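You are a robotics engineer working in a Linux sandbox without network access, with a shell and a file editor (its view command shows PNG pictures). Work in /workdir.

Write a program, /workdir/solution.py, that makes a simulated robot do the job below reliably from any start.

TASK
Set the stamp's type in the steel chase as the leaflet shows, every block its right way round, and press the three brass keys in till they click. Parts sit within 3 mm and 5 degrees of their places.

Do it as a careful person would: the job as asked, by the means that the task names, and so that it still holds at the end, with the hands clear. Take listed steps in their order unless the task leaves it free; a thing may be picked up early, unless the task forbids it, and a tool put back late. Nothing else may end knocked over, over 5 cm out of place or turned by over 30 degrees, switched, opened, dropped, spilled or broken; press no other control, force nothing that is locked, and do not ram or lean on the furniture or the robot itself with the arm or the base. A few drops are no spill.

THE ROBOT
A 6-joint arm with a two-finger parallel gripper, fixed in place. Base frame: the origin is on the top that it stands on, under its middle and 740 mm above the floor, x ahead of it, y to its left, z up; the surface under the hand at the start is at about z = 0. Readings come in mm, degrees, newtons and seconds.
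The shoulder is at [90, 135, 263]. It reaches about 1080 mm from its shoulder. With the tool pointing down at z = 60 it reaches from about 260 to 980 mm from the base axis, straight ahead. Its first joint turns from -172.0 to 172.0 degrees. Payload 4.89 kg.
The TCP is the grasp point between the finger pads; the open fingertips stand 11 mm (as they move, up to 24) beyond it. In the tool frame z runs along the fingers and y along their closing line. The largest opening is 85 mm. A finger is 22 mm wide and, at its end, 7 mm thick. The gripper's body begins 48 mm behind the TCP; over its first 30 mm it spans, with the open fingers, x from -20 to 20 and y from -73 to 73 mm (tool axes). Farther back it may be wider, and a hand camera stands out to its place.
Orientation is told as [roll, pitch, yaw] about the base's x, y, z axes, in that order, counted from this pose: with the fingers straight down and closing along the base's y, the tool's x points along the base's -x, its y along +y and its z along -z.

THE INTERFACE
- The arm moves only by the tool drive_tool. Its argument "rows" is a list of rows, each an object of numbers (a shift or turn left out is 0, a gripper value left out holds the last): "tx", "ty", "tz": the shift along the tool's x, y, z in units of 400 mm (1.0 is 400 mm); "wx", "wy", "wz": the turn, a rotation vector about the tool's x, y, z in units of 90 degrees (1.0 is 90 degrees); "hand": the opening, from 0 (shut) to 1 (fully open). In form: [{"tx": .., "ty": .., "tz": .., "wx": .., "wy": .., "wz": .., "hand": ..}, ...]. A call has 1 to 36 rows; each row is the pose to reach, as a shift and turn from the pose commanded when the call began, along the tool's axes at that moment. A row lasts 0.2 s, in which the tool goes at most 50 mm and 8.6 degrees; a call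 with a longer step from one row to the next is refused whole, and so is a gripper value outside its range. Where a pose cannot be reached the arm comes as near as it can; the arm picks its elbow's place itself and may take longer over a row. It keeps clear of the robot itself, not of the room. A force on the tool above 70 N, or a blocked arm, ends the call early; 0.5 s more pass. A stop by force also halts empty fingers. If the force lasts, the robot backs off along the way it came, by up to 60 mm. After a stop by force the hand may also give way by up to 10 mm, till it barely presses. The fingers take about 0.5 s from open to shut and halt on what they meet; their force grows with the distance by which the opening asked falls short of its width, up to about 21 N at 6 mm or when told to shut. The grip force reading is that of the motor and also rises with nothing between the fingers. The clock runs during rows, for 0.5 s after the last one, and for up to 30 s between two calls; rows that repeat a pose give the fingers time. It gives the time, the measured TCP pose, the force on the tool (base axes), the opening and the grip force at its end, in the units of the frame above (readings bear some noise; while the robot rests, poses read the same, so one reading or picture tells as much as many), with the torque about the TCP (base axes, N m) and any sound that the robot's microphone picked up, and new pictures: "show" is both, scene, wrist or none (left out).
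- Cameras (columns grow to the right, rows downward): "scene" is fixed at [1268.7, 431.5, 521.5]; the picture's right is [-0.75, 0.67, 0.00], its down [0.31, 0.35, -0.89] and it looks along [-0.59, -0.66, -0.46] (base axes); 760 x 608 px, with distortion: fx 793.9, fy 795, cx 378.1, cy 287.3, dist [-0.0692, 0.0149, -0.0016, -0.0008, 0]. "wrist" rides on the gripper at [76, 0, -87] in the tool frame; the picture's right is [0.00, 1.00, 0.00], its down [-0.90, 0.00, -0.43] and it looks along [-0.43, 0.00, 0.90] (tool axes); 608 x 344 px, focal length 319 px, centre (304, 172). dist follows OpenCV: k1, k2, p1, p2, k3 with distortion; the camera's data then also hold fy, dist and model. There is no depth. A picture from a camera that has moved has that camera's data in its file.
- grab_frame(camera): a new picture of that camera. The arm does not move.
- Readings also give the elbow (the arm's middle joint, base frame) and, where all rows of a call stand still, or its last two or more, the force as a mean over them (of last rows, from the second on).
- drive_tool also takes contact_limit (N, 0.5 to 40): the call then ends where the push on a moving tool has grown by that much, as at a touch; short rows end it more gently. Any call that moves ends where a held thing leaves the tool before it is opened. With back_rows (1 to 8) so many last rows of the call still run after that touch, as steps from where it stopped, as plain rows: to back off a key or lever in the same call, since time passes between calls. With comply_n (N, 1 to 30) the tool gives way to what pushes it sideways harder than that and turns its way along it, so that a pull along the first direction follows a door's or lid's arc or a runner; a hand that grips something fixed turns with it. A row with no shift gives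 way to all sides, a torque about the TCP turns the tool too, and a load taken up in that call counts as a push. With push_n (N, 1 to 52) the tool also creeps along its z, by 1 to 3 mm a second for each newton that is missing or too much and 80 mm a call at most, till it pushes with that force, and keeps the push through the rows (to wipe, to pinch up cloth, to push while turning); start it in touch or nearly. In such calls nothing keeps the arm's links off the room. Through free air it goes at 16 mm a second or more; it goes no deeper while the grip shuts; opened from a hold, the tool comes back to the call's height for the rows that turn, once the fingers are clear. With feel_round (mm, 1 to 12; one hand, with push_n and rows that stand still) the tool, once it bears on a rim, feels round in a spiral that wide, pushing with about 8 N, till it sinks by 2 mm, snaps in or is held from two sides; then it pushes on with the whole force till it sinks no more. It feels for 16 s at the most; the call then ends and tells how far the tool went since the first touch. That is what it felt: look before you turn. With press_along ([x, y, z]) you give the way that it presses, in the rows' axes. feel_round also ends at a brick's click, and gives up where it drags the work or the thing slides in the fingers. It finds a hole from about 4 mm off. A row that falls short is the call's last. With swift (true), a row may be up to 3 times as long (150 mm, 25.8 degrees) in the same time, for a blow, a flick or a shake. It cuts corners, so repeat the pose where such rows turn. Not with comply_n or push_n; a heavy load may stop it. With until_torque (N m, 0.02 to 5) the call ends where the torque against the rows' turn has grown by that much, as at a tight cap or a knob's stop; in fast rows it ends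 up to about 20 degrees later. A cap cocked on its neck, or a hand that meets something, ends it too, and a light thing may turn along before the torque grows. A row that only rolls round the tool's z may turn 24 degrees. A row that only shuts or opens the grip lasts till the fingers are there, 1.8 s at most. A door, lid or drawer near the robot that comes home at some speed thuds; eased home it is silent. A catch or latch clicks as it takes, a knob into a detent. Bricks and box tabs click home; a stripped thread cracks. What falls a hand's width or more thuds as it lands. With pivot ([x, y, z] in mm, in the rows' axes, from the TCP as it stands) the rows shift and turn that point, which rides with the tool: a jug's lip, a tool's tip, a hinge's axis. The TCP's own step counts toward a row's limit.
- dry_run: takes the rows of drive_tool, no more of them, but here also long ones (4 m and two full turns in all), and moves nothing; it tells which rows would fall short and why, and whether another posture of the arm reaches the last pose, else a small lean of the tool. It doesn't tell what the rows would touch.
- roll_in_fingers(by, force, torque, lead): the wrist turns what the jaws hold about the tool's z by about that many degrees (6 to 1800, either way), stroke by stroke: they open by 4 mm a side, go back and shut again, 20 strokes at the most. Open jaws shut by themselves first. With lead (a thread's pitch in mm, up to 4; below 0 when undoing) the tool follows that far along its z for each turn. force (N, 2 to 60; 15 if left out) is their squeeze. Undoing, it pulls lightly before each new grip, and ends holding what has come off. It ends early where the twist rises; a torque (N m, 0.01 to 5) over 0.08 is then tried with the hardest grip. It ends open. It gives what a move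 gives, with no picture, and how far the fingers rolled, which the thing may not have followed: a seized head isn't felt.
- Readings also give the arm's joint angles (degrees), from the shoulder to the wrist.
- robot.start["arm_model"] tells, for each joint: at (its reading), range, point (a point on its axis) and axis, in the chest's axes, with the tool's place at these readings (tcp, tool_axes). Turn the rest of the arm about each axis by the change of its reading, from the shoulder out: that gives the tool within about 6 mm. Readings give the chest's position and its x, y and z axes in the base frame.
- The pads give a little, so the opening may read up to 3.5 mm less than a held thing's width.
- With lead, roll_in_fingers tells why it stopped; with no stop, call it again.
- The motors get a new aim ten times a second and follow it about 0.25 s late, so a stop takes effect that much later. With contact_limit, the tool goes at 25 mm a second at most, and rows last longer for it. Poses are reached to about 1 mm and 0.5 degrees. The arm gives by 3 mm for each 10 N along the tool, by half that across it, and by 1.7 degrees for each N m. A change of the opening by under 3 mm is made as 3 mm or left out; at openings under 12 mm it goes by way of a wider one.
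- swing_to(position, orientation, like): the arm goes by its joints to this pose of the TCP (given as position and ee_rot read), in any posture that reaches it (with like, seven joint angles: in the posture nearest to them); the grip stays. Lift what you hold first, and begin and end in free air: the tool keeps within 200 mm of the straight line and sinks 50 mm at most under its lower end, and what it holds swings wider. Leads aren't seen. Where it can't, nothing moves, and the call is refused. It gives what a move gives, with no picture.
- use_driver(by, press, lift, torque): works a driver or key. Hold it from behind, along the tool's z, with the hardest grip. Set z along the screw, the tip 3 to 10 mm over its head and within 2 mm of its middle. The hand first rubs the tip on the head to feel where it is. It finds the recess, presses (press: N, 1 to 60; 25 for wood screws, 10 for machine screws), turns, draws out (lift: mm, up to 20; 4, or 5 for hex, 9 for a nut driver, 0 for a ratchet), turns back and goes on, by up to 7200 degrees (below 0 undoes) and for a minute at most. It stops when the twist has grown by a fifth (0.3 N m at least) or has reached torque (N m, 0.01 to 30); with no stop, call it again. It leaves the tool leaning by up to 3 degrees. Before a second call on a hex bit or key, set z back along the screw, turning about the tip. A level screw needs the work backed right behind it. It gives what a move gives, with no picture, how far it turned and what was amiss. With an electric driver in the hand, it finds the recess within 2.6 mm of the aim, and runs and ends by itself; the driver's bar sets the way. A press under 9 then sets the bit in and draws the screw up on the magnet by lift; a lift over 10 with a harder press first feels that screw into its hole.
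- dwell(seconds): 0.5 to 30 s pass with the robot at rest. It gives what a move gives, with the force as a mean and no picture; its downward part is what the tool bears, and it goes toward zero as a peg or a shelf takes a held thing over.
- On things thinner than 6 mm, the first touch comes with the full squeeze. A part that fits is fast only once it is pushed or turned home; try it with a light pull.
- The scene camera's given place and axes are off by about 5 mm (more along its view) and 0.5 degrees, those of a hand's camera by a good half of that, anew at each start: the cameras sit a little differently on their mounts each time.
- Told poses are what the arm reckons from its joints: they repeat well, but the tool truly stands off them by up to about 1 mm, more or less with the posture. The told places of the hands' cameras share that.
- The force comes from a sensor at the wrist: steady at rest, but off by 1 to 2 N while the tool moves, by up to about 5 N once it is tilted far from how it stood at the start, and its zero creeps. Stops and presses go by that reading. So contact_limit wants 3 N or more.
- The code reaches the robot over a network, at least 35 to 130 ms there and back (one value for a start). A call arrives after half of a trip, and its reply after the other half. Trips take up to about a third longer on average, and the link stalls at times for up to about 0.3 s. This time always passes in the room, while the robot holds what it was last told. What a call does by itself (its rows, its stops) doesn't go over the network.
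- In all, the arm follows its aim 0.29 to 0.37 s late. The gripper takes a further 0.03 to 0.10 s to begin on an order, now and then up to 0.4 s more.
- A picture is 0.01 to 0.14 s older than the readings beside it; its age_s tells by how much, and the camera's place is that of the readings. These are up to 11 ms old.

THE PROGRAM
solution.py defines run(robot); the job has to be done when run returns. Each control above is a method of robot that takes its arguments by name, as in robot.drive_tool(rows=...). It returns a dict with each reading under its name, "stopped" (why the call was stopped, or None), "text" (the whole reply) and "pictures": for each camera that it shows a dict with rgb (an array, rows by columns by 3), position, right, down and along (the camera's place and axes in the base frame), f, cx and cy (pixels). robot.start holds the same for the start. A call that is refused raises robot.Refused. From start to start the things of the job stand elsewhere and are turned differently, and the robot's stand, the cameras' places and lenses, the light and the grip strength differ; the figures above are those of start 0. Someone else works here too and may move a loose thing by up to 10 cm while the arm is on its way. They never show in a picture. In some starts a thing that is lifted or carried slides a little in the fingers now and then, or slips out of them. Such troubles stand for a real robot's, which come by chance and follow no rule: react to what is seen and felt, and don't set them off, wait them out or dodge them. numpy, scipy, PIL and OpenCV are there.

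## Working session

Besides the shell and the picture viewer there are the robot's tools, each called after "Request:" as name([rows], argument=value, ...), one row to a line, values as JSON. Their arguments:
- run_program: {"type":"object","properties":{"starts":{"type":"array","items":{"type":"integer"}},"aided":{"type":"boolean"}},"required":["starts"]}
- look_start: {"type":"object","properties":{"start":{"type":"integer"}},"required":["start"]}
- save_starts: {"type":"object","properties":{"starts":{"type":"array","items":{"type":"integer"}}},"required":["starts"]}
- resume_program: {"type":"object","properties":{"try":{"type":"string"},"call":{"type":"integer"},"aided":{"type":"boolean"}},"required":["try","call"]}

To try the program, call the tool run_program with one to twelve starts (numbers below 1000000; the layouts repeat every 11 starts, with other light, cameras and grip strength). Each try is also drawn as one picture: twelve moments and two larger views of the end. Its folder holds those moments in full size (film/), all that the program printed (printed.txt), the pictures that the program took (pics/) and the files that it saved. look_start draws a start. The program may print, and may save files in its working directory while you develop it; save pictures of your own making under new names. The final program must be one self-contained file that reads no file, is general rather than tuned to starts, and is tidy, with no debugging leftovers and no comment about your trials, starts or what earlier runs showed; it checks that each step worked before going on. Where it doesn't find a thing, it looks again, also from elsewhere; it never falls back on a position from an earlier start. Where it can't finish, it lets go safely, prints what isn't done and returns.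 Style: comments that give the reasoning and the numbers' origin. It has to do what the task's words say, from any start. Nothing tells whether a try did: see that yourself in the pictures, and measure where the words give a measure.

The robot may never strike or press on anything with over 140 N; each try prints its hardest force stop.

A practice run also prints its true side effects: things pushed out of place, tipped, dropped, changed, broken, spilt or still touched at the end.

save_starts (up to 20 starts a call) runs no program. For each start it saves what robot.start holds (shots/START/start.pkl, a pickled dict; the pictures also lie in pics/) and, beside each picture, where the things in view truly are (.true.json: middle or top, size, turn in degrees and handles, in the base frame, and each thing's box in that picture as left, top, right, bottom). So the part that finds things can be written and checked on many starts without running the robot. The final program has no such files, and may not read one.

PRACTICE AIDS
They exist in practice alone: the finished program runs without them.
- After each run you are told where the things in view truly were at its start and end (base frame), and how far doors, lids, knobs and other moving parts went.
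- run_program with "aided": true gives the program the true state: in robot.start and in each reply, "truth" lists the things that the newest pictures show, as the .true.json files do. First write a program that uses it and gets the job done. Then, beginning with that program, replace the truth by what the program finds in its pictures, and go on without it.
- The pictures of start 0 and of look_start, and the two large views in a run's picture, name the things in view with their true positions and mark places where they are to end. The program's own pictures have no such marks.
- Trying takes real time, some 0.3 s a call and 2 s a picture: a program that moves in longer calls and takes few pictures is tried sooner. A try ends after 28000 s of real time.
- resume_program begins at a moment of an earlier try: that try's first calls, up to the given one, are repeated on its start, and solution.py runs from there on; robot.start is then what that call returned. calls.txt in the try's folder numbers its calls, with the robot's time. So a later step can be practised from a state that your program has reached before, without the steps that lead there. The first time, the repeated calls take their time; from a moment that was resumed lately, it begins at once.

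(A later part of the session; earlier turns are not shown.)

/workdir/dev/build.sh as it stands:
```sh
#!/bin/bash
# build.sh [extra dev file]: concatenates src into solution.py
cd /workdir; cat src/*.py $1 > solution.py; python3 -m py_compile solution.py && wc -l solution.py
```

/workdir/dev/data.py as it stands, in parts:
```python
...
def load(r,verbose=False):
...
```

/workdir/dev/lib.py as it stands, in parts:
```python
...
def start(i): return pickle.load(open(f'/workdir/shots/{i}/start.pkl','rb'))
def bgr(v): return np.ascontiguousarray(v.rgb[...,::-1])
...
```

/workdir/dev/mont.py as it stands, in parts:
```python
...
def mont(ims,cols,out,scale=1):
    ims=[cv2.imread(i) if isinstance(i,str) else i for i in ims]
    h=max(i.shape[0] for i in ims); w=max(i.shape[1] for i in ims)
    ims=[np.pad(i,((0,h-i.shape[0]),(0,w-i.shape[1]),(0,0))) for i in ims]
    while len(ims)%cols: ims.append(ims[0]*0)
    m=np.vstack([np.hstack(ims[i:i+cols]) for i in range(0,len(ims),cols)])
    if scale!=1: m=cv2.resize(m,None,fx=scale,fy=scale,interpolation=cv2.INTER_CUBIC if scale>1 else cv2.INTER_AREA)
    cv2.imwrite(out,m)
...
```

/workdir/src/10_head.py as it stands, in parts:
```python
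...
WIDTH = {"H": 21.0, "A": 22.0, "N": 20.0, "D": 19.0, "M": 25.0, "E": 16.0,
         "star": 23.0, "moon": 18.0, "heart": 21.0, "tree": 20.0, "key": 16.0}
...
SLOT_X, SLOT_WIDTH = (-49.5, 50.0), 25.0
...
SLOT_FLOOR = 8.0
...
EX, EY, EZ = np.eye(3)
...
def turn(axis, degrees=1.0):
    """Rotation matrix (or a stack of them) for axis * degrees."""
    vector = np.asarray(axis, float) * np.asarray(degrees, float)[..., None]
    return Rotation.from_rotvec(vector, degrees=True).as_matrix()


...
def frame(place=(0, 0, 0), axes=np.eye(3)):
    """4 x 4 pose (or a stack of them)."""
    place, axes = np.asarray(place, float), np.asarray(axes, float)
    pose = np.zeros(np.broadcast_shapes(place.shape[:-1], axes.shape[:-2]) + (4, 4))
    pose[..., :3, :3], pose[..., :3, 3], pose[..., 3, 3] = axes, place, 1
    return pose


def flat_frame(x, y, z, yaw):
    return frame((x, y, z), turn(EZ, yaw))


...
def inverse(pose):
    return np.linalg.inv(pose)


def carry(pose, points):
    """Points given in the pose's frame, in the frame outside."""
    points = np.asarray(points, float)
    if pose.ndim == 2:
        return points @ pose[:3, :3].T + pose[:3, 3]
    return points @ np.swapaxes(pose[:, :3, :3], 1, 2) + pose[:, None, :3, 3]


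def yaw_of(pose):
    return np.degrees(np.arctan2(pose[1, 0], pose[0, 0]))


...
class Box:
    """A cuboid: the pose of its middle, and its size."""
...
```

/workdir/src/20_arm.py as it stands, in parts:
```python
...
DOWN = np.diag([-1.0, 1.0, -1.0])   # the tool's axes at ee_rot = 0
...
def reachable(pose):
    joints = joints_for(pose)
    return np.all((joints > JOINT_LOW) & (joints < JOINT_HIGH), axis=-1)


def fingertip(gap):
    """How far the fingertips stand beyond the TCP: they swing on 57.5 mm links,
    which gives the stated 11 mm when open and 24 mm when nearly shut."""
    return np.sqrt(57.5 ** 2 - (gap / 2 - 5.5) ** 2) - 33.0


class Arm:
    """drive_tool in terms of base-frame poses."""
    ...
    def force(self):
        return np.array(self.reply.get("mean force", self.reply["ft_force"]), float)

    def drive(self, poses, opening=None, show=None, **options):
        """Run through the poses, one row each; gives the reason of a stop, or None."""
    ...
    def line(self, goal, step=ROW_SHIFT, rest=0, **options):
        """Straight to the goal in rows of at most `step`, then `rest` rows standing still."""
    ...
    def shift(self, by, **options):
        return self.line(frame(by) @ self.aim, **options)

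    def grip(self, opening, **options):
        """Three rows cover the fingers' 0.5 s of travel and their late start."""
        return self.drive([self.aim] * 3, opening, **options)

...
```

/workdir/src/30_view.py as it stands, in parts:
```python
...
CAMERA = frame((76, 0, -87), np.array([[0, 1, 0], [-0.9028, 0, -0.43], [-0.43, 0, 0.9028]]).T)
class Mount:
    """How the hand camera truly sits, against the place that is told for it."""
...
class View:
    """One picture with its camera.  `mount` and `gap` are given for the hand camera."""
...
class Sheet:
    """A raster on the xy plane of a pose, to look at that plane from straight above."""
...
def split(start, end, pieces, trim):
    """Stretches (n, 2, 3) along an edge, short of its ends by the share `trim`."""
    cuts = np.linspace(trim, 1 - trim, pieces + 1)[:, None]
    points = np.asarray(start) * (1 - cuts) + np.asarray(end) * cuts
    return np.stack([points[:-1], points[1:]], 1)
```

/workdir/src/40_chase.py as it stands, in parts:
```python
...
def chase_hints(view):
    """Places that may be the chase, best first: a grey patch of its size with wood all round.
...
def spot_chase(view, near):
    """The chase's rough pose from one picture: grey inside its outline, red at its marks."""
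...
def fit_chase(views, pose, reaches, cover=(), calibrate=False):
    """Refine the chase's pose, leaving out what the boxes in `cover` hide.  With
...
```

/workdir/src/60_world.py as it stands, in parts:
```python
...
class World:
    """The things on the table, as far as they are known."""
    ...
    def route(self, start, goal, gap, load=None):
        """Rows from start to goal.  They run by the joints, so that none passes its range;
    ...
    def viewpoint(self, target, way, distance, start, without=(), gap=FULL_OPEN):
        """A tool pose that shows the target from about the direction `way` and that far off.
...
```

```bash
cd /workdir && cat src/60_world.py dev/lib.py dev/data.py dev/collect.py dev/mont.py
```

```text
# ---------------------------------------------------------------- what is in the way
# The robot's own foot plate and the post on it, measured on pictures.
ROBOT_STAND = (Box(frame((10, -43, 85)), (286, 350, 42)), Box(frame((-89, -172, 600)), (100, 100, 1000)))
CLUTTER_HEIGHT = 60.0       # taken for all that is not bare wood: a cloth, a tray, the unseen
LINK_RADIUS = 62.0          # of the joint housings, with a margin
TALLEST = 300.0             # the leaflet's top stands at 268; above this the air is free


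def hand_spheres(gap):
    """The hand as spheres (x, y, z, radius) in the tool frame, measured on scene pictures.
    The fingers are given to size, the rest with 5 mm to spare."""
    inner, tip = gap / 2, fingertip(gap)
    finger = np.concatenate([
        grid(np.linspace(-11, 11, 7), (inner, inner + 3.5, inner + 7), (tip, tip - 4), (0,)),
        grid((-11, 11), (inner, inner + 7), tip - np.array([9, 14, 20, 28, 36]), (0,)),
        grid((-8, 0, 8), (inner + 13,), tip - np.array([7, 14, 22, 30]), (0,)),
        [(0, inner + 20, tip - 52, 20), (0, inner, tip - 58, 24), (0, 40 + 0.2 * gap, -48, 21),
         (0, 52 + 0.08 * gap, -72, 21)]])
    camera = [(x, y, z, 6) for x, z in ((64, -98), (75, -116), (98, -101), (88, -80)) for y in (-14, 14)]
    body = [(81, 0, -98, 20), (52, 0, -117, 14), (-43, 0, -103, 23), (0, 0, -75, 28), (0, 0, -110, 46),
            (0, 0, -145, 44), (0, 0, -180, 50), (0, 0, -215, 48)]
    return np.concatenate([finger, finger * (1, -1, 1, 1), camera, body,
                           grid((-55, -31), (-18, 18), (-122, -84), (6,))])


def from_segment(points, a, b):
    share = np.clip(dot(points - a, b - a) / dot(b - a, b - a), 0, 1)
    return np.linalg.norm(points - a - share[..., None] * (b - a), axis=-1)


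class World:
    """The things on the table, as far as they are known."""

    def __init__(self):
        self.chase = None       # pose
        self.leaflet = None     # Box
        self.boards = []        # Boxes
        self.parts = []         # the loose Parts
        self.placed = {}        # (row, index in the row) -> Part in the chase
        self.sheet = None       # raster of the table, with the signed distance to clutter
        self.room = None

    @property
    def table(self):
        return 0.0 if self.chase is None else self.chase[2, 3]

    @property
    def chase_box(self):
        return Box(self.chase @ frame((0, 0, CHASE[2] / 2)), CHASE)

    def furniture(self):
        return [*ROBOT_STAND] + ([self.leaflet] if self.leaflet else [])

    def boxes(self, without=()):
        parts = [p.hull() for p in self.parts + list(self.placed.values()) if p not in without]
        return self.furniture() + self.boards + parts + ([] if self.chase is None else [self.chase_box])

    def distance(self, points, without=()):
        """From points to the nearest thing.  Till the table is mapped, all low air counts as full."""
        height = points[..., 2] - self.table
        if self.sheet is None:
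            return height - TALLEST
        beside = sample(self.room, self.sheet.pixels(points))
        nearest = np.minimum(height, np.maximum(beside, height - CLUTTER_HEIGHT))
        low, high = points.reshape(-1, 3).min(0) - 70, points.reshape(-1, 3).max(0) + 70
        for box in self.boxes(without):
            corners = box.corners()
            if np.all(corners.max(0) > low) and np.all(corners.min(0) < high):
                nearest = np.minimum(nearest, box.distance(points))
        return nearest

    def clearance(self, poses, gap, without=(), load=None):
        """Least distance from arm, hand and `load` (a Box in the tool frame) to anything,
        for each of a stack of tool poses."""
        spheres = hand_spheres(gap)
        if load is not None:
            spheres = np.concatenate([spheres, np.c_[load.corners(), np.zeros(8)]])
        elbow, cuff, knuckle, centre = arm_at(joints_for(poses))[1]
        links = np.stack([cuff + share * (elbow - cuff) for share in (1, 0.75, 0.5, 0.3, 0.15, 0)]
                         + [(cuff + knuckle) / 2, knuckle, (knuckle + centre) / 2, centre], 1)
        hand = carry(poses, spheres[:, :3])
        room = np.concatenate([self.distance(hand, without), links[..., 2] - self.table - CLUTTER_HEIGHT / 2], 1)
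        for box in self.furniture():
            room[:, len(spheres):] = np.minimum(room[:, len(spheres):], box.distance(links))
        # The arm's own base column, and its upper arm, which runs beside the forearm.
        points, side = np.concatenate([hand, links], 1), (knuckle - cuff)[:, None]
        own = np.minimum(from_segment(points, SHOULDER * (1, 1, 0), SHOULDER + 30 * EZ) - 82,
                         from_segment(points, SHOULDER + side, elbow[:, None] + side) - 62)
        own[:, len(spheres):len(spheres) + 6] = from_segment(links[:, :6], SHOULDER * (1, 1, 0), SHOULDER + 30 * EZ) - 82
        return (np.minimum(room, own) - np.r_[spheres[:, 3], [LINK_RADIUS] * links.shape[1]]).min(1)

    def route(self, start, goal, gap, load=None):
        """Rows from start to goal.  They run by the joints, so that none passes its range;
        on the way the hand is lifted, and if need be led aside, by as little as keeps it clear."""
        first, last = joints_for(start), joints_for(goal)
        ends = self.clearance(np.stack([start, goal]), gap, load=load).min()
        detours = grid((0, 10, -10), (0, 2, 4, 7, 11, 16, 22, 30, 40), (0, 15))
        detours = detours[np.argsort(np.abs(detours) @ (1.5, 1, 1), kind="stable")]
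        for margin, (swing, lift, stretch) in itertools.product((15.0, 4.0), detours):
            # Unfolding the elbow while the shoulder goes forward by half of it moves the hand straight out.
            aside = np.array([swing, stretch / 2 - lift, -stretch, -stretch / 2 - lift, 0, 0])
            stops = np.array([first, first + aside, last + aside, last])
            if np.any(stops[1:3] < JOINT_LOW - 4) or np.any(stops[1:3] > JOINT_HIGH + 2):
                continue
            path = joint_path(stops, 0.3)
            # Close to its two ends the path can be no clearer than they are.
            away = np.minimum(*[np.linalg.norm(path[:, :3, 3] - end[:3, 3], axis=1) for end in (start, goal)])
            need = np.minimum(margin, ends - 2.5 + np.maximum(0.25 * away - 10, 0))
            if np.all(self.clearance(path, gap, load=load) >= need):
                return list(joint_path(stops, 1.0))
        raise Trouble("no clear way for the arm")

    def viewpoint(self, target, way, distance, start, without=(), gap=FULL_OPEN):
        """A tool pose that shows the target from about the direction `way` and that far off.
        The tool stays upright and turns little where it can; it leans where reach or room demand."""
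        leans = [np.eye(3)] + [turn(turn(EZ, side) @ EY, lean) for lean in (12, 25, 38, 50)
                               for side in range(0, 360, 30)]
        axes = (np.array(leans)[:, None] @ turn(EZ, np.arange(0, 360, 15)) @ DOWN).reshape(-1, 1, 3, 3)
        # Where in the picture (tangents right and down; the fingers begin at 0.14 down), and how far.
        spots = grid((-0.4, -0.2, 0, 0.2, 0.4), (-0.28, -0.1, 0.02), (1, 1.2, 1.5, 2))
        rays = unit(np.c_[spots[:, :2], np.ones(len(spots))]) * distance * spots[:, 2:]
        places = target - (axes @ carry(CAMERA, rays)[..., None])[..., 0]
        poses = frame(places, axes).reshape(-1, 4, 4)
        spots = np.tile(spots, (len(axes), 1))
        eyes = (poses @ CAMERA)[:, :3, 3]
        cost = (angle_between(eyes - target, way) + 0.2 * angle_between(poses[:, :3, 2], -EZ)
                + 45 * (spots[:, 2] - 1) + 40 * (spots[:, 0] ** 2 + spots[:, 1] ** 2)
                + 0.06 * np.abs(joints_for(poses)[:, 5] - joints_for(start)[5]))
        order = np.argsort(cost + 1e6 * ~reachable(poses))[:6000]
        tall = [box for box in self.furniture() if box.distance(target) > 0]
        for batch in np.array_split(order, 60):
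            good = reachable(poses[batch]) & (self.clearance(poses[batch], gap, without) > 12)
            for i in batch[good]:
                if not hidden_by(tall, eyes[i], target):
                    return poses[i]
        raise Trouble("no place to look from")


import glob,pickle,sys,json,time
sys.path.insert(0,'/workdir/dev')
from mont import mont
for _f in sorted(glob.glob('/workdir/src/*.py')): exec(compile(open(_f).read(),_f,'exec'))
def start(i): return pickle.load(open(f'/workdir/shots/{i}/start.pkl','rb'))
def bgr(v): return np.ascontiguousarray(v.rgb[...,::-1])
def gray3(a,lo=0,hi=1): return np.repeat((ramp(a,lo,hi)*255).astype(np.uint8)[...,None],3,2)
exec(open('/workdir/dev/lib.py').read())
import os
RUNS=['006_start7','006_start12']+['007_start%d'%i for i in (0,3,4,9,17,21,2,29)]
def load(r,verbose=False):
    L=pickle.load(open(f'/workdir/runs/{r}/log.pkl','rb')); m=Mount()
    V=[View(l['pictures']['wrist'],m,l['finger_gap']) for l in L]
    for v,l in zip(V,L): v.tag=l['tag']; v.truth=l['truth']
    f=f'/workdir/runs/{r}/cal.pkl'
    if os.path.exists(f) and not verbose: p,m.error=pickle.load(open(f,'rb')); return V,p
    hint=chase_hints(View(start(int(r.split('start')[1]))['pictures']['scene']))[0]
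    p=spot_chase(V[0],hint); p,_,s=fit_chase(V[:1],p,(5,3,2,1.5))
    C=[v for v in V if v.tag=='chase']
    p[2,3]=0
    p,m.error,s=fit_chase(C+V[:1],p,(12,9,6,4,3,2,1.5,1.5),calibrate=True)
    if verbose:
        print(r,p[:3,3].round(2),round(yaw_of(p),2),round(s,2),m.error[:3,3].round(2),turn_vector(m.error[:3,:3]).round(2))
        print('    ',[(fit_chase([v],p,(3,2,1.5))[0][:3,3]-p[:3,3]).round(2).tolist() for v in C+V[:1]])
    pickle.dump((p,m.error),open(f,'wb'))
    return V,p
import pickle, time
def run(robot):
    t0=time.time()
    arm=Arm(robot); w=World(); m=Mount(); log=[]
    def look(T,tag,gap=85):
        rows=w.route(arm.aim,T,gap); r=arm.drive(rows+[rows[-1]]*2,85,show='wrist')
        if r: print('STOP',r,tag)
        log.append(dict(arm.reply,tag=tag)); return View(arm.reply['pictures']['wrist'],m,arm.gap)
    if 'x' and robot.start['truth'][0]['centre'][0]==712: print(robot.dry_run(rows=[dict(tx=-2.0)])); print(robot.dry_run(rows=[dict(tx=0.1)]))
    hint=chase_hints(View(robot.start['pictures']['scene']))[0]
    v=look(w.viewpoint(hint,EZ,420,arm.aim),'first')
    w.chase=spot_chase(v,hint); w.chase,_,s=fit_chase([v],w.chase,(5,3,2,1.5)); print('chase',w.chase[:3,3],yaw_of(w.chase),s)
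    for x,y in ((0,140),(-290,140),(-290,-110),(0,-110),(290,-110),(290,140)):
        try: look(w.viewpoint(carry(w.chase,(x,y,0)),EZ,420,arm.aim),'survey')
        except Trouble as e: print(e,x,y)
    w.sheet=Sheet(w.chase,600,450,3.); w.room=np.full(w.sheet.points.shape[:2],100,np.float32)
    lf=w.chase@frame((10,185,0),turn(EX,-28))@frame((0,70,150)); w.leaflet=Box(lf,(460,140,310))
    class P:
        def __init__(s,c): s.b=Box(frame(c),(30,30,26))
        def hull(s): return s.b
    T=[t for t in robot.start['truth'] if 'block' in t['name'] or 'key' in t['name']]
    w.parts=[P(t['centre']) for t in T]
    c=carry(w.chase,(0,0,19)); az0=np.degrees(np.arctan2(c[1],c[0]))
    def way(az,off): return turn(EZ,az)@turn(EY,off)@EX*0+np.array([np.cos(np.radians(az))*np.sin(np.radians(off)),np.sin(np.radians(az))*np.sin(np.radians(off)),np.cos(np.radians(off))])
    for yaw,tilt,d in ((-130,0,200),(-45,22,200),(45,-15,220),(130,0,200)):
        R=turn(EZ,az0+yaw)@turn(EY,tilt)@DOWN
        look(frame(c-R@carry(CAMERA,(0,-15,d)),R),'chase')
    for k,t in enumerate(T):
        p=np.array(t['centre']); az=np.degrees(np.arctan2(-p[1],-p[0]))
        A=(-120,0,120) if k%2 else (120,0,-120)
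        for a in A:
            try: look(w.viewpoint(p,way(az+a,38),160,arm.aim),(t['name'],t['centre']))
            except Trouble as e: print(e,t['name'],a)
    pickle.dump(log,open('log.pkl','wb')); print(time.time()-t0)
import sys,cv2,numpy as np
def mont(ims,cols,out,scale=1):
    ims=[cv2.imread(i) if isinstance(i,str) else i for i in ims]
    h=max(i.shape[0] for i in ims); w=max(i.shape[1] for i in ims)
    ims=[np.pad(i,((0,h-i.shape[0]),(0,w-i.shape[1]),(0,0))) for i in ims]
    while len(ims)%cols: ims.append(ims[0]*0)
    m=np.vstack([np.hstack(ims[i:i+cols]) for i in range(0,len(ims),cols)])
    if scale!=1: m=cv2.resize(m,None,fx=scale,fy=scale,interpolation=cv2.INTER_CUBIC if scale>1 else cv2.INTER_AREA)
    cv2.imwrite(out,m)
if __name__=='__main__':
    mont(sys.argv[3:],int(sys.argv[1]),'/workdir/v/a.png',float(sys.argv[2]))
```

View /workdir/start0/pics/000_scene.png

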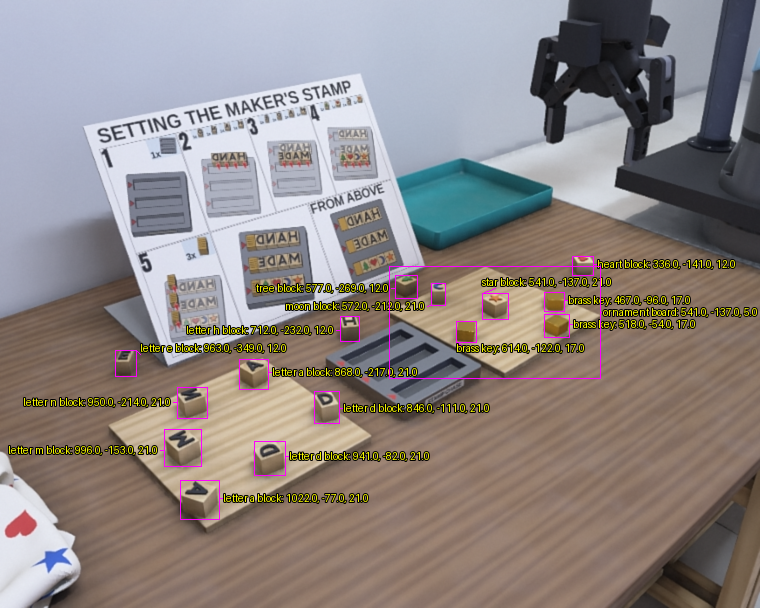

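```bash
cd /workdir && cat > /tmp/a.py <<'E'
exec(open('/workdir/dev/data.py').read())
V,p=load('007_start4')
for v in V[:14]: print(v.tag, len(v.truth))
print(V[12].truth[:3])
ims=[bgr(v) for v in V[11:23]]
mont(ims,3,'/workdir/v/a.png')
E
python3 /tmp/a.py
```

```text
first 16
survey 16
survey 16
survey 16
survey 16
survey 16
survey 16
chase 16
chase 16
chase 16
chase 16
('letter h block', [806.0, -81.0, 12.0]) 16
('letter h block', [806.0, -81.0, 12.0]) 16
('letter h block', [806.0, -81.0, 12.0]) 16
[{'name': 'letter h block', 'centre': [806.0, -81.0, 12.0], 'size': [21.0, 24.0, 23.0], 'yaw': -103.0, 'tilt': 90, 'foot_top_z': [0.0, 24.0]}, {'name': 'letter a block', 'centre': [1014.0, 8.0, 21.0], 'size': [22.0, 24.0, 23.0], 'yaw': -145.0, 'tilt': 0, 'foot_top_z': [9.0, 32.0]}, {'name': 'letter n block', 'centre': [951.0, -125.0, 21.0], 'size': [20.0, 24.0, 23.0], 'yaw': -10.0, 'tilt': 0, 'foot_top_z': [9.0, 32.0]}]
```

View /workdir/v/a.png

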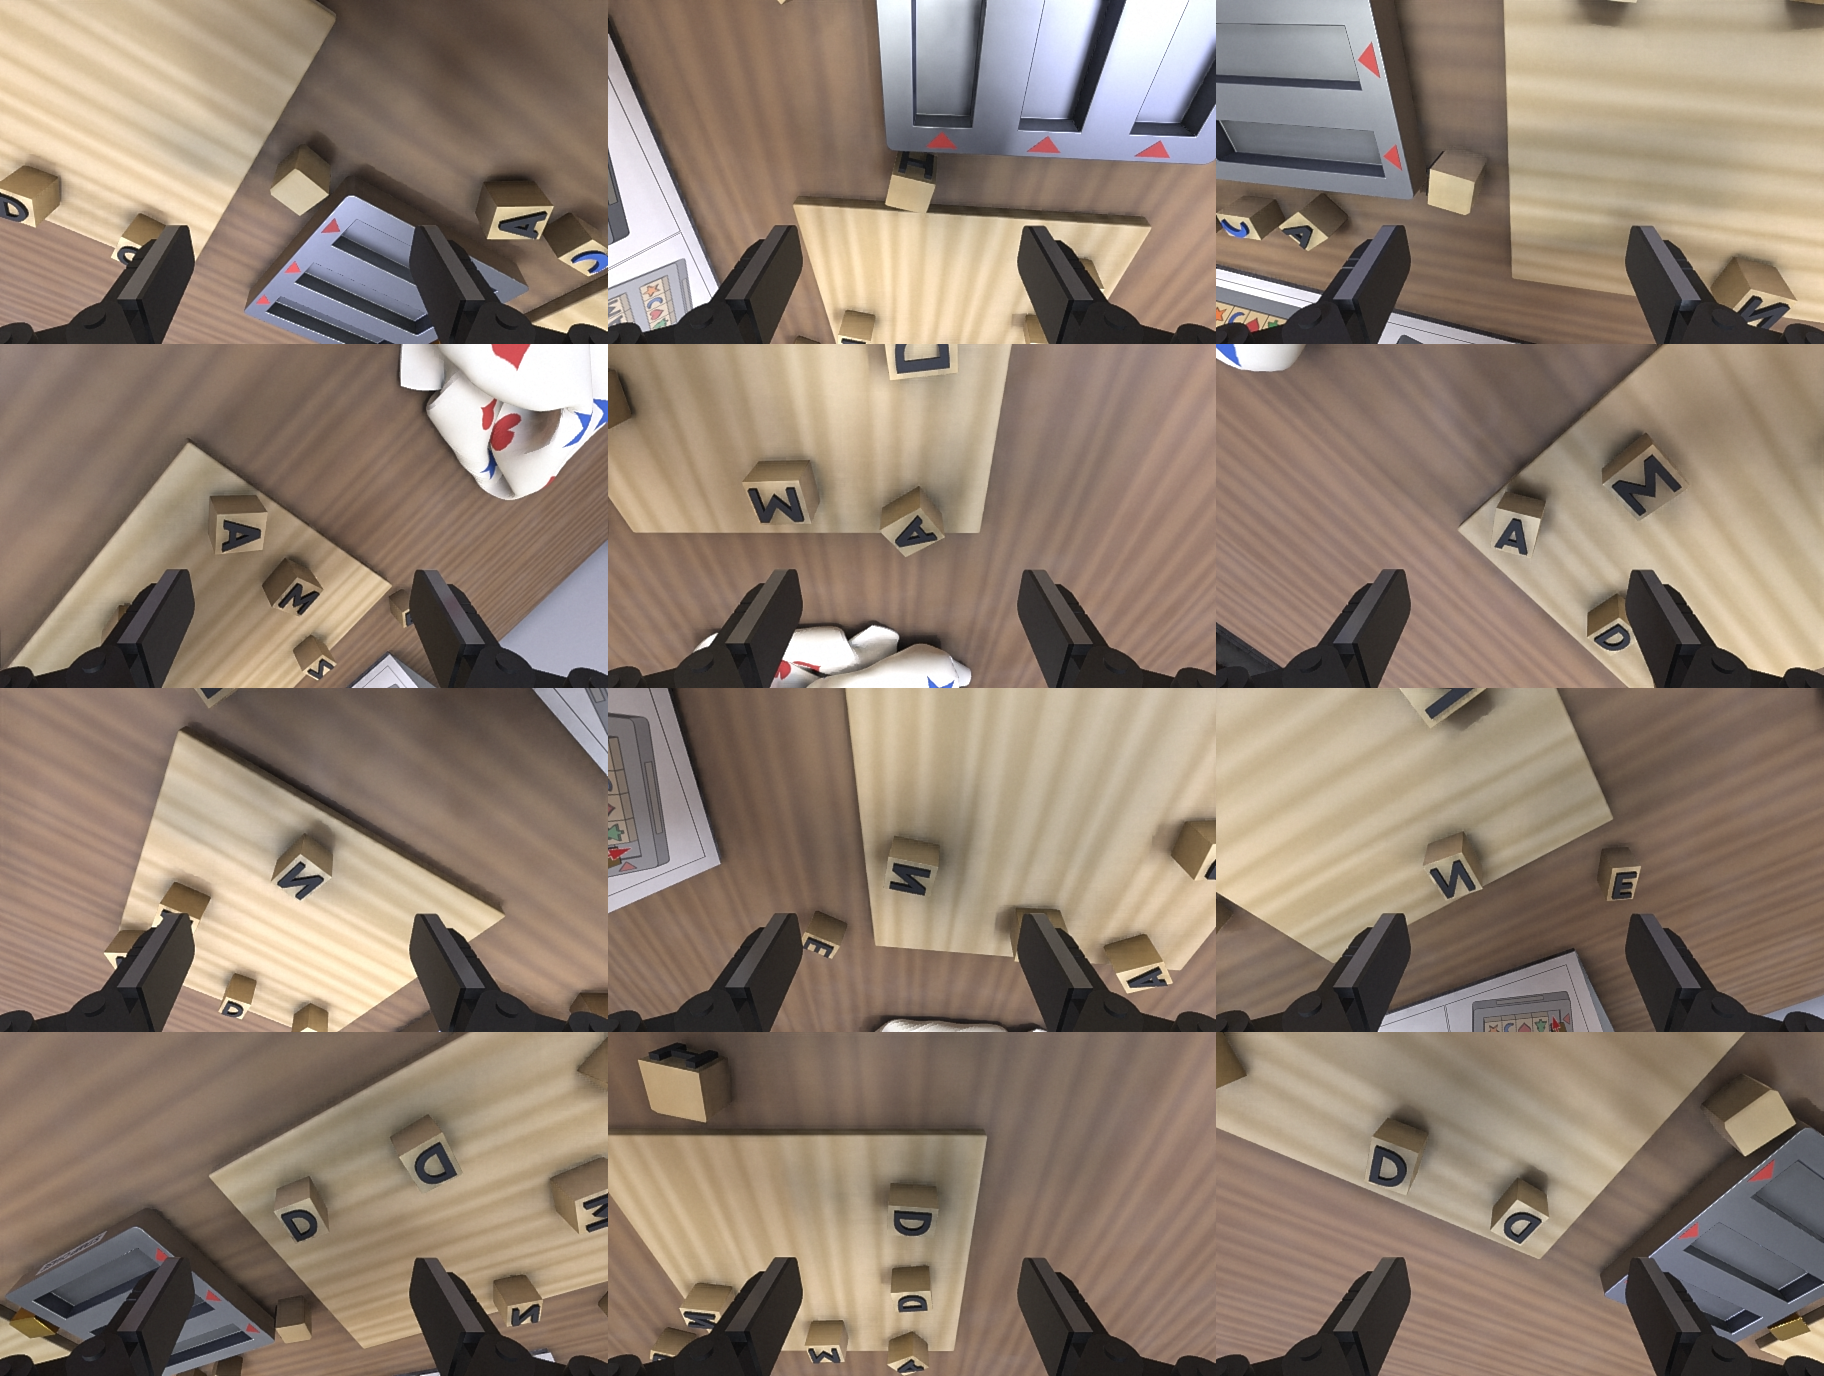

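```bash
cd /workdir && cat > /tmp/a.py <<'E'
import json,glob
for i in range(11):
    T={}
    for f in glob.glob(f'shots/{i}/pics/*.true.json'):
        d=json.load(open(f))
        d=d if isinstance(d,list) else d.get('things',d)
        for t in d: T[(t['name'],tuple(t['centre']))]=t
    print(i,' | '.join(f"{t['name'].replace('letter ','').replace(' block','').replace('brass ','')} {int(t['centre'][0])},{int(t['centre'][1])},{int(t['centre'][2])} y{int(t['yaw'])}"+(f" T{t['tilt']}" if t.get('tilt') else '') for t in T.values() if 'key' in t['name'] or ('block' in t['name'] and t.get('tilt'))))
E
python3 /tmp/a.py; python3 -c "
import pickle
s=pickle.load(open('/workdir/shots/0/start.pkl','rb')); print(s.keys()); print(s['text'][:1500])"
```

```text
0 key 614,-122,17 y-38 T90 | key 518,-54,17 y93 T90 | key 467,-96,17 y-27 T90
1 h 800,-23,12 y-114 T90 | key 624,53,8 y-123 T90 | key 545,86,8 y-138 T90 | key 429,33,17 y-83 T90
2 a 697,-792,12 y-130 T90 | key 392,-393,8 y-126 T90 | key 338,-376,8 y-89 T90 | key 278,-398,17 y-136 T90
3 n 461,-843,12 y-59 T90 | a 385,-736,11 y22 T90 | moon 241,-630,9 y38 T90 | key 341,-395,11 y47 | key 287,-422,20 y145 | key 264,-341,12 y79 T90
4 h 806,-81,12 y-103 T90 | key 633,11,8 y75 T90 | key 544,90,8 y55 T90 | key 400,-1,12 y-172 T118
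5 h 197,559,11 y-97 T90 | key 81,365,8 y-93 T90 | key 118,277,17 y52 T90 | key 190,194,17 y120 T90
6 n 686,-335,10 y-122 T90 | a 559,-296,11 y104 T90 | key 375,-169,8 y-50 T90 | key 260,-50,8 y138 T90 | key 224,-163,17 y90 T90
7 n 656,-381,10 y171 T90 | moon 345,-322,12 y109 T90 | heart 197,-380,12 y-15 T90 | key 307,-167,12 y-23 T48 | key 293,-224,17 y19 T90 | key 133,-250,17 y-178 T90
8 key 399,-404,17 y41 T90 | key 298,-387,17 y0 T90 | key 317,-293,8 y41 T90
9 e 686,-663,8 y153 T90 | key 584,-192,8 y-42 T90 | key 530,-143,8 y-23 T90 | key 443,-136,11 y109
10 d 615,-517,12 y70 T90 | a 547,-579,12 y69 T90 | key 512,-282,17 y34 T90 | key 440,-253,20 y138 | key 388,-235,17 y86 T90
dict_keys(['stopped', 'text', 'clock', 'position', 'ee_rot', 'ft_force', 'ft_torque', 'finger_gap', 'gripper_force', 'joint angles', 'elbow', 'chest position', 'chest axes', 'pictures', 'arm_model'])
clock: 0.0
position: [601.3, 18.5, 292.6]
ee_rot: [0.0, 0.0, 0.0]
ft_force: [0.0, 0.0, 0.0]
ft_torque: [0.0, 0.0, 0.0]
finger_gap: 85.1
gripper_force: 0.0
joint angles: [-12.4, 8.4, 0.0, 103.9, 112.3, 90.0, -12.3]
elbow: [121.8, -6.0, 682.9]
chest position: [0.0, -0.0, 263.0]
chest axes: [[1.0, 0.0, 0.0], [0.0, 1.0, 0.0], [0.0, 0.0, 1.0]]
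```

```bash
cd /workdir && cat > dev/phys.py <<'E'
import pickle, time
def run(robot):
    arm=Arm(robot); w=World(); m=Mount(); log=[]
    def pic(tag):
        log.append(dict(arm.reply,tag=tag)); return View(arm.reply['pictures']['wrist'],m,arm.gap)
    def look(T,tag,gap=85,op=85):
        rows=w.route(arm.aim,T,gap); r=arm.drive(rows+[rows[-1]]*2,op,show='wrist')
        if r: print('STOP',r,tag)
        return pic(tag)
    hint=chase_hints(View(robot.start['pictures']['scene']))[0]
    v=look(w.viewpoint(hint,EZ,420,arm.aim),'first')
    w.chase=spot_chase(v,hint); w.chase,_,s=fit_chase([v],w.chase,(5,3,2,1.5))
    w.sheet=Sheet(w.chase,600,450,3.); w.room=np.full(w.sheet.points.shape[:2],100,np.float32)
    lf=w.chase@frame((10,185,0),turn(EX,-28))@frame((0,70,150)); w.leaflet=Box(lf,(460,140,310))
    c=carry(w.chase,(0,0,19)); az0=np.degrees(np.arctan2(c[1],c[0])); C=[]
    for yaw,tilt,d in ((-130,0,200),(-45,22,200),(45,-15,220),(130,0,200)):
        R=turn(EZ,az0+yaw)@turn(EY,tilt)@DOWN
        C.append(look(frame(c-R@carry(CAMERA,(0,-15,d)),R),'chase'))
    w.chase[2,3]=0
    w.chase,m.error,s=fit_chase(C+[v],w.chase,(12,9,6,4,3,2,1.5,1.5),calibrate=True); print('chase',w.chase[:3,3],yaw_of(w.chase),s)
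    x=SLOT_X[1]
    def rel(): 
        p=inverse(w.chase)@arm.pose; return np.round(p[:3,3],1), 'F',np.round(w.chase[:3,:3].T@arm.force,1)
    for name in ('M','A','D','E','key'):
        tn='brass key' if name=='key' else f'letter {name.lower()} block'
        def find(T): 
            return [t for t in T if t['name']==tn and not t.get('tilt') and np.hypot(*(np.array(t['centre'])-c)[:2])>70][0]
        t=find(robot.start['truth']); H=22 if name=='key' else 23
        top=21.5 if name=='key' else 20
        for it in range(2):
            B=flat_frame(*t['centre'][:2],t['foot_top_z'][0],t['yaw'])
            off=min(0,WIDTH[name]/2-12)
            opts=[frame((off,0,top-7+fingertip(24)),turn(EZ,a)@DOWN) for a in (180,0)]
            place=w.chase@frame((x-WIDTH[name]/2,0,SLOT_FLOOR))
            G=[g for g in opts if reachable(B@g) and reachable(place@g)][0]
            look(frame((0,0,50))@B@G,('pre',name),40,40)
            try: t=find(arm.reply['truth'])
            except IndexError: print('not in truth')
        arm.line(B@G,step=15,rest=2); r=arm.grip(0,show='wrist'); pic(('grip',name)); print(name,'gap',arm.gap,arm.reply['gripper_force'],arm.force)
        arm.shift((0,0,50),step=15)
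        gap=2 if name!='key' else 0.7
        look(frame((0,0,25))@place@frame((-gap,0,0))@G,('held',name),24,0); print(' above',rel(),arm.gap)
        r=arm.line(frame((0,0,-2))@place@frame((-gap,0,0))@G,step=4,contact_limit=4,show='wrist'); pic(('down',name)); print(' down',r,rel(),[l for l in arm.reply['text'].split('\n') if 'sound' in l])
        if name!='key':
            arm.shift((0,0,1.0),rest=2); print(' up',rel())
            r=arm.shift(w.chase[:3,0]*5,step=1,contact_limit=4); print(' slide',r,rel())
        arm.grip(30,show='wrist'); pic(('open',name)); print(' open',rel(),arm.gap)
        arm.shift((0,0,40),step=15,rest=2,show='wrist'); pic(('after',name))
        print('  ',[(np.round(carry(inverse(w.chase),t['centre']),1).tolist(),t['yaw'],t.get('tilt')) for t in arm.reply['truth'] if t['name']==tn])
        x-=WIDTH[name]
    arm.grip(0); print('shut',arm.gap)
    P=place@frame((-0.7,0,22+fingertip(0)),G[:3,:3])
    arm.line(frame((0,0,15))@P,rest=2)
    r=arm.line(frame((0,0,-2))@P,step=2,contact_limit=4); print('touch',r,rel())
    for i in range(14):
        r=arm.shift((0,0,-1.2),rest=3); print('press',r,rel(),{k:v for k,v in arm.reply.items() if 'sound' in k or 'hear' in k})
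        if 'click' in arm.reply['text']: print(arm.reply['text']); break
        if arm.force[2]>55: break
    arm.shift((0,0,50),step=15); arm.grip(85,show='both'); pic('end')
    print('  ',[(t['name'],np.round(carry(inverse(w.chase),t['centre']),1).tolist(),t['yaw'],t.get('tilt')) for t in arm.reply['truth'] if np.hypot(*(np.array(t['centre'])-c)[:2])<70])
    pickle.dump((log,w.chase,m.error),open('log.pkl','wb'))
E
dev/build.sh dev/phys.py
```

```text
783 solution.py
```

Request:
run_program(starts=[3], aided=true)

```text
start 3: the program crashed; ended at 21 s after 6 calls; force stops 0; side effects: none; picture: runs/008_start3/film.png
truly, at the start (base frame, mm): letter h block middle [466.0, -702.0, 21.0], turned -3.0 degrees; letter a block middle [665.0, -758.0, 21.0], turned -119.0 degrees; letter n block middle [461.0, -843.0, 12.0], turned -59.0 degrees; letter d block middle [547.0, -668.0, 21.0], turned 131.0 degrees; letter m block middle [595.0, -803.0, 21.0], turned -132.0 degrees; letter a block middle [385.0, -736.0, 11.0], turned 22.0 degrees; letter d block middle [593.0, -712.0, 21.0], turned -38.0 degrees; letter e block middle [560.0, -882.0, 21.0], turned 142.0 degrees; star block middle [250.0, -474.0, 21.0], turned 139.0 degrees; moon block middle [241.0, -630.0, 9.0], turned 38.0 degrees; heart block middle [151.0, -502.0, 21.0], turned -140.0 degrees; tree block middle [184.0, -527.0, 21.0], turned -41.0 degrees; brass key middle [341.0, -395.0, 11.0], turned 47.0 degrees; brass key middle [287.0, -422.0, 20.0], turned 145.0 degrees; brass key middle [264.0, -341.0, 12.0], turned 79.0 degrees; ornament board middle [250.0, -474.0, 5.0], turned 145.0 degrees
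truly, at the end (base frame, mm): letter h block middle [466.0, -702.0, 21.0], turned -3.0 degrees; letter a block middle [665.0, -758.0, 21.0], turned -119.0 degrees; letter n block middle [461.0, -843.0, 12.0], turned -59.0 degrees; letter d block middle [547.0, -668.0, 21.0], turned 131.0 degrees; letter m block middle [595.0, -803.0, 21.0], turned -132.0 degrees; letter a block middle [385.0, -736.0, 11.0], turned 22.0 degrees; letter d block middle [593.0, -712.0, 21.0], turned -38.0 degrees; letter e block middle [560.0, -882.0, 21.0], turned 142.0 degrees; star block middle [250.0, -474.0, 21.0], turned 139.0 degrees; moon block middle [241.0, -630.0, 9.0], turned 38.0 degrees; heart block middle [151.0, -502.0, 21.0], turned -140.0 degrees; tree block middle [184.0, -527.0, 21.0], turned -41.0 degrees; brass key middle [341.0, -395.0, 11.0], turned 47.0 degrees; brass key middle [287.0, -422.0, 20.0], turned 145.0 degrees; brass key middle [264.0, -341.0, 12.0], turned 79.0 degrees; steel chase middle [424.0, -598.0, 10.0], turned 135.0 degrees
chase [ 4.23592975e+02 -5.97507693e+02 -4.65833173e-01] 135.15911004392433 0.928327882958476
Traceback (most recent call last):
  File "solution.py", line 757, in run
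    G=[g for g in opts if reachable(B@g) and reachable(place@g)][0]
      ~~~~~~~~~~~~~~~~~~~~~~~~~~~~~~~~~~~~~~~~~~~~~~~~~~~~~~~~~~^^^
IndexError: list index out of range
```

```bash
cd /workdir && python3 - <<'E'
s=open('dev/phys.py').read()
s=s.replace("for name in ('M','A','D','E','key'):","for name in ('H','D','star','D','key'):")
s=s.replace("tn='brass key' if name=='key' else f'letter {name.lower()} block'","tn='brass key' if name=='key' else 'star block' if name=='star' else f'letter {name.lower()} block'")
s=s.replace("t=find(robot.start['truth']);","t=find(log[0]['truth']+robot.start['truth']) if name!='D' or x>20 else find([t for t in robot.start['truth'] if t['centre'][0]>570]);")
open('dev/phys.py','w').write(s)
E
dev/build.sh dev/phys.py
```

```text
783 solution.py
```

Request:
run_program(starts=[3], aided=true)

```text
start 3: the program ran to its end; ended at 172 s after 81 calls; force stops 0; side effects: none; picture: runs/009_start3/film.png
truly, at the start (base frame, mm): letter h block middle [466.0, -702.0, 21.0], turned -3.0 degrees; letter a block middle [665.0, -758.0, 21.0], turned -119.0 degrees; letter n block middle [461.0, -843.0, 12.0], turned -59.0 degrees; letter d block middle [547.0, -668.0, 21.0], turned 131.0 degrees; letter m block middle [595.0, -803.0, 21.0], turned -132.0 degrees; letter a block middle [385.0, -736.0, 11.0], turned 22.0 degrees; letter d block middle [593.0, -712.0, 21.0], turned -38.0 degrees; letter e block middle [560.0, -882.0, 21.0], turned 142.0 degrees; star block middle [250.0, -474.0, 21.0], turned 139.0 degrees; moon block middle [241.0, -630.0, 9.0], turned 38.0 degrees; heart block middle [151.0, -502.0, 21.0], turned -140.0 degrees; tree block middle [184.0, -527.0, 21.0], turned -41.0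 degrees; brass key middle [341.0, -395.0, 11.0], turned 47.0 degrees; brass key middle [287.0, -422.0, 20.0], turned 145.0 degrees; brass key middle [264.0, -341.0, 12.0], turned 79.0 degrees; ornament board middle [250.0, -474.0, 5.0], turned 145.0 degrees
truly, at the end (base frame, mm): letter h block middle [396.0, -570.0, 20.0], turned 135.0 degrees; letter a block middle [665.0, -758.0, 21.0], turned -119.0 degrees; letter n block middle [461.0, -843.0, 12.0], turned -59.0 degrees; letter d block middle [410.0, -584.0, 20.0], turned 135.0 degrees; letter m block middle [595.0, -803.0, 21.0], turned -132.0 degrees; letter a block middle [385.0, -736.0, 11.0], turned 22.0 degrees; letter d block middle [440.0, -614.0, 20.0], turned 135.0 degrees; letter e block middle [560.0, -882.0, 21.0], turned 142.0 degrees; star block middle [425.0, -599.0, 20.0], turned 135.0 degrees; moon block middle [241.0, -630.0, 9.0], turned 38.0 degrees; heart block middle [151.0, -502.0, 21.0], turned -140.0 degrees; tree block middle [184.0, -527.0, 21.0], turned -41.0 degrees; brass key middle [453.0, -627.0, 19.0], turned 135.0 degrees; brass key middle [287.0, -422.0, 20.0], turned 145.0 degrees; brass key middle [264.0, -341.0, 12.0], turned 79.0 degrees; steel chase middle [424.0, -598.0, 10.0], turned 135.0 degrees
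ped in row 6: the force on the tool changed by as much as was asked; the commanded pose now lies on the row's line, as far along as the tool got (array([-25.2,   0. ,  45.3]), 'F', array([-2.3, -0.1, -0.8]))
 open (array([-24.8,  -0.1,  44.9]), 'F', array([-0.5, -0.1, -0.1])) 29.9
   [([19.2, 0.0, 20.4], 135.0, 0), ([-23.2, 0.2, 20.4], 135.0, 0)]
key gap 23.9 36.9 [0.17 0.15 0.53]
 above (array([-44.7,  -0.4,  70.6]), 'F', array([ 0. , -0.2, -0.9])) 23.9
 down stopped in row 7: the force on the tool changed by as much as was asked; the commanded pose now lies on the row's line, as far along as the tool got (array([-45.2,  -0.2,  49. ]), 'F', array([-0.6,  0.2,  0.7])) []
 open (array([-44.3,  -1.1,  49. ]), 'F', array([-0.1,  0. ,  0. ])) 29.9
   [([-40.9, -0.5, 20.4], 135.0, 0), ([220.6, -28.1, 20.4], 145.0, 0), ([294.1, -69.3, 12.4], 79.0, 90)]
shut 0.0
touch stopped in row 9: the force on the tool changed by as much as was asked; the commanded pose now lies on the row's line, as far along as the tool got (array([-40.1,  -0.1,  55.5]), 'F', array([-0.2, -0.1,  0.9]))
press None (array([-40.1,  -0.1,  55.4]), 'F', array([ 0.2, -0.1,  2.4])) {}
press None (array([-40.3,  -0.1,  55.4]), 'F', array([ 0.6, -0.4,  4.7])) {}
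press None (array([-40.5,  -0.1,  55.4]), 'F', array([ 1.4, -0.7,  6.8])) {}
press fell short (array([-40.5,  -0.1,  55.3]), 'F', array([ 2.9, -1.2, 10.9])) {}
press None (array([-40.6,  -0. ,  55.3]), 'F', array([ 3.6, -1.5, 13.1])) {}
press None (array([-40.6,  -0. ,  55.2]), 'F', array([ 4.3, -1.8, 15.2])) {}
press None (array([-40.6,  -0.1,  55.2]), 'F', array([ 5. , -2. , 17.5])) {}
press fell short (array([-40.6,  -0.1,  55.2]), 'F', array([ 5.7, -2.3, 19.6])) {}
press None (array([-40.6,  -0.1,  55.1]), 'F', array([ 4.5, -1. , 21.1])) {}
press None (array([-40.8,   0.1,  54.6]), 'F', array([ 3.5, -2. , 23.4])) {'heard': 'snap'}
press None (array([-40.8,   0.1,  54.5]), 'F', array([ 2.8, -3. , 24.6])) {}
press fell short (array([-40.8,   0.1,  54.5]), 'F', array([ 3.9, -3.5, 28.6])) {}
press None (array([-40.8,   0.1,  54.4]), 'F', array([ 4.6, -3.7, 30.8])) {}
press None (array([-41.2,   0.2,  54.4]), 'F', array([ 4.4, -3.8, 32.8])) {'heard': 'pop'}
   [('letter h block', [39.0, -0.0, 20.4], 135.0, 0), ('letter d block', [19.2, 0.0, 20.4], 135.0, 0), ('letter d block', [-23.2, 0.2, 20.4], 135.0, 0), ('star block', [-2.0, 0.1, 20.4], 135.0, 0), ('brass key', [-41.6, 0.2, 19.4], 135.0, 0), ('steel chase', [-0.6, 0.1, 10.4], 135.0, 0)]
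```

```bash
cd /workdir && cut -c1-400 runs/009_start3/printed.txt | sed 's/: the force on the tool changed by as much as was asked; the commanded pose now lies on the row.s line, as far along as the tool got//' | head -34; cat > /tmp/a.py <<'E'
exec(open('/workdir/dev/lib.py').read())
L,ch,err=pickle.load(open('/workdir/runs/009_start3/log.pkl','rb'))
print([l['tag'] for l in L])
sel=[l for l in L if l['tag']=='end' or (isinstance(l['tag'],tuple) and l['tag'][1] in('star','key') and l['tag'][0] in ('held','down','after','grip'))]
mont([l['pictures']['wrist']['rgb'][...,::-1] for l in sel],3,'/workdir/v/a.png')
E
python3 /tmp/a.py; cat runs/009_start3/calls.txt | tail -22 | cut -c1-200
```

```text
chase [ 4.23631723e+02 -5.97506114e+02 -4.38927038e-01] 135.16069941570743 0.9305153323929793
H gap 23.9 37.1 [ 0.04 -0.08  0.45]
 above (array([35.9, -0.6, 69.8]), 'F', array([ 0. , -0.2, -0.2])) 23.9
 down stopped in row 7 (array([35.5, -0.2, 45.3]), 'F', array([ 0.1, -0.1,  0.4])) []
 up (array([35.7, -0.4, 46.2]), 'F', array([0.2, 0. , 0. ]))
 slide stopped in row 6 (array([37.3, -0.2, 46.4]), 'F', array([-0.1,  0.1,  0. ]))
 open (array([37.3, -0.2, 46.3]), 'F', array([-0.1,  0. ,  0. ])) 29.9
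   [([39.0, -0.0, 20.4], 136.0, 0)]
D gap 23.9 36.4 [0.17 0.02 0.84]
 above (array([15.2, -0. , 69.7]), 'F', array([ 0.5,  0.2, -0.3])) 23.9
 down stopped in row 7 (array([15.1, -0.1, 45.5]), 'F', array([-0.2,  0.2,  0.6])) []
 up (array([14.9, -0.4, 46.7]), 'F', array([-0.1, -0.1, -0.1]))
 slide stopped in row 6 (array([17.1,  0. , 46.9]), 'F', array([-1.9, -0.2, -0.5]))
 open (array([17.3, -0. , 46.6]), 'F', array([-0.3,  0.1,  0. ])) 29.9
   [([19.2, 0.0, 20.4], 135.0, 0), ([-200.8, -38.2, 21.4], -38.0, 0)]
star gap 23.9 37.1 [0.12 0.04 0.31]
 above (array([-2.9, -0.5, 70. ]), 'F', array([-0.8, -0.3, -0.2])) 23.9
 down stopped in row 7 (array([-3.3, -0.2, 45.6]), 'F', array([ 0.2, -0.4,  0.9])) []
 up (array([-3.1, -0.1, 46.5]), 'F', array([-0.1, -0. , -0.1]))
 slide stopped in row 6 (array([-0.9,  0.1, 47. ]), 'F', array([-1.8, -0.1, -0.1]))
 open (array([-0.6, -0.1, 46.5]), 'F', array([-0.3, -0.2, -0.3])) 29.9
   [([-2.0, 0.1, 20.4], 135.0, 0)]
D gap 23.9 37.1 [-0.02  0.09  0.35]
 above (array([-26.7,  -0.5,  69.1]), 'F', array([-0.2, -0.2, -0.4])) 23.9
 down stopped in row 7 (array([-27. ,  -0.3,  43.8]), 'F', array([-0.4, -0.1,  0.3])) []
 up (array([-27.1,  -0.4,  44.8]), 'F', array([-0.2, -0.3, -0.2]))
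 slide stopped in row 6 (array([-25.2,   0. ,  45.3]), 'F', array([-2.3, -0.1, -0.8]))
 open (array([-24.8,  -0.1,  44.9]), 'F', array([-0.5, -0.1, -0.1])) 29.9
   [([19.2, 0.0, 20.4], 135.0, 0), ([-23.2, 0.2, 20.4], 135.0, 0)]
key gap 23.9 36.9 [0.17 0.15 0.53]
 above (array([-44.7,  -0.4,  70.6]), 'F', array([ 0. , -0.2, -0.9])) 23.9
 down stopped in row 7 (array([-45.2,  -0.2,  49. ]), 'F', array([-0.6,  0.2,  0.7])) []
 open (array([-44.3,  -1.1,  49. ]), 'F', array([-0.1,  0. ,  0. ])) 29.9
   [([-40.9, -0.5, 20.4], 135.0, 0), ([220.6, -28.1, 20.4], 145.0, 0), ([294.1, -69.3, 12.4], 79.0, 90)]
['first', 'chase', 'chase', 'chase', 'chase', ('pre', 'H'), ('pre', 'H'), ('grip', 'H'), ('held', 'H'), ('down', 'H'), ('open', 'H'), ('after', 'H'), ('pre', 'D'), ('pre', 'D'), ('grip', 'D'), ('held', 'D'), ('down', 'D'), ('open', 'D'), ('after', 'D'), ('pre', 'star'), ('pre', 'star'), ('grip', 'star'), ('held', 'star'), ('down', 'star'), ('open', 'star'), ('after', 'star'), ('pre', 'D'), ('pre', 'D'), ('grip', 'D'), ('held', 'D'), ('down', 'D'), ('open', 'D'), ('after', 'D'), ('pre', 'key'), ('pre', 'key'), ('grip', 'key'), ('held', 'key'), ('down', 'key'), ('open', 'key'), ('after', 'key'), 'end']
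60 136.7 s drive_tool
61 138.3 s drive_tool
62 140.2 s drive_tool
63 141.8 s drive_tool
64 143.2 s drive_tool
65 145.9 s drive_tool
66 147.5 s drive_tool
67 149.1 s drive_tool
68 150.7 s drive_tool
69 152.3 s drive_tool
70 153.9 s drive_tool
71 155.5 s drive_tool
72 157.1 s drive_tool
73 158.7 s drive_tool
74 160.4 s drive_tool
75 162.0 s drive_tool
76 163.6 s drive_tool
77 165.2 s drive_tool
78 166.8 s drive_tool
79 168.5 s drive_tool
80 170.1 s drive_tool
81 172.1 s drive_tool
```

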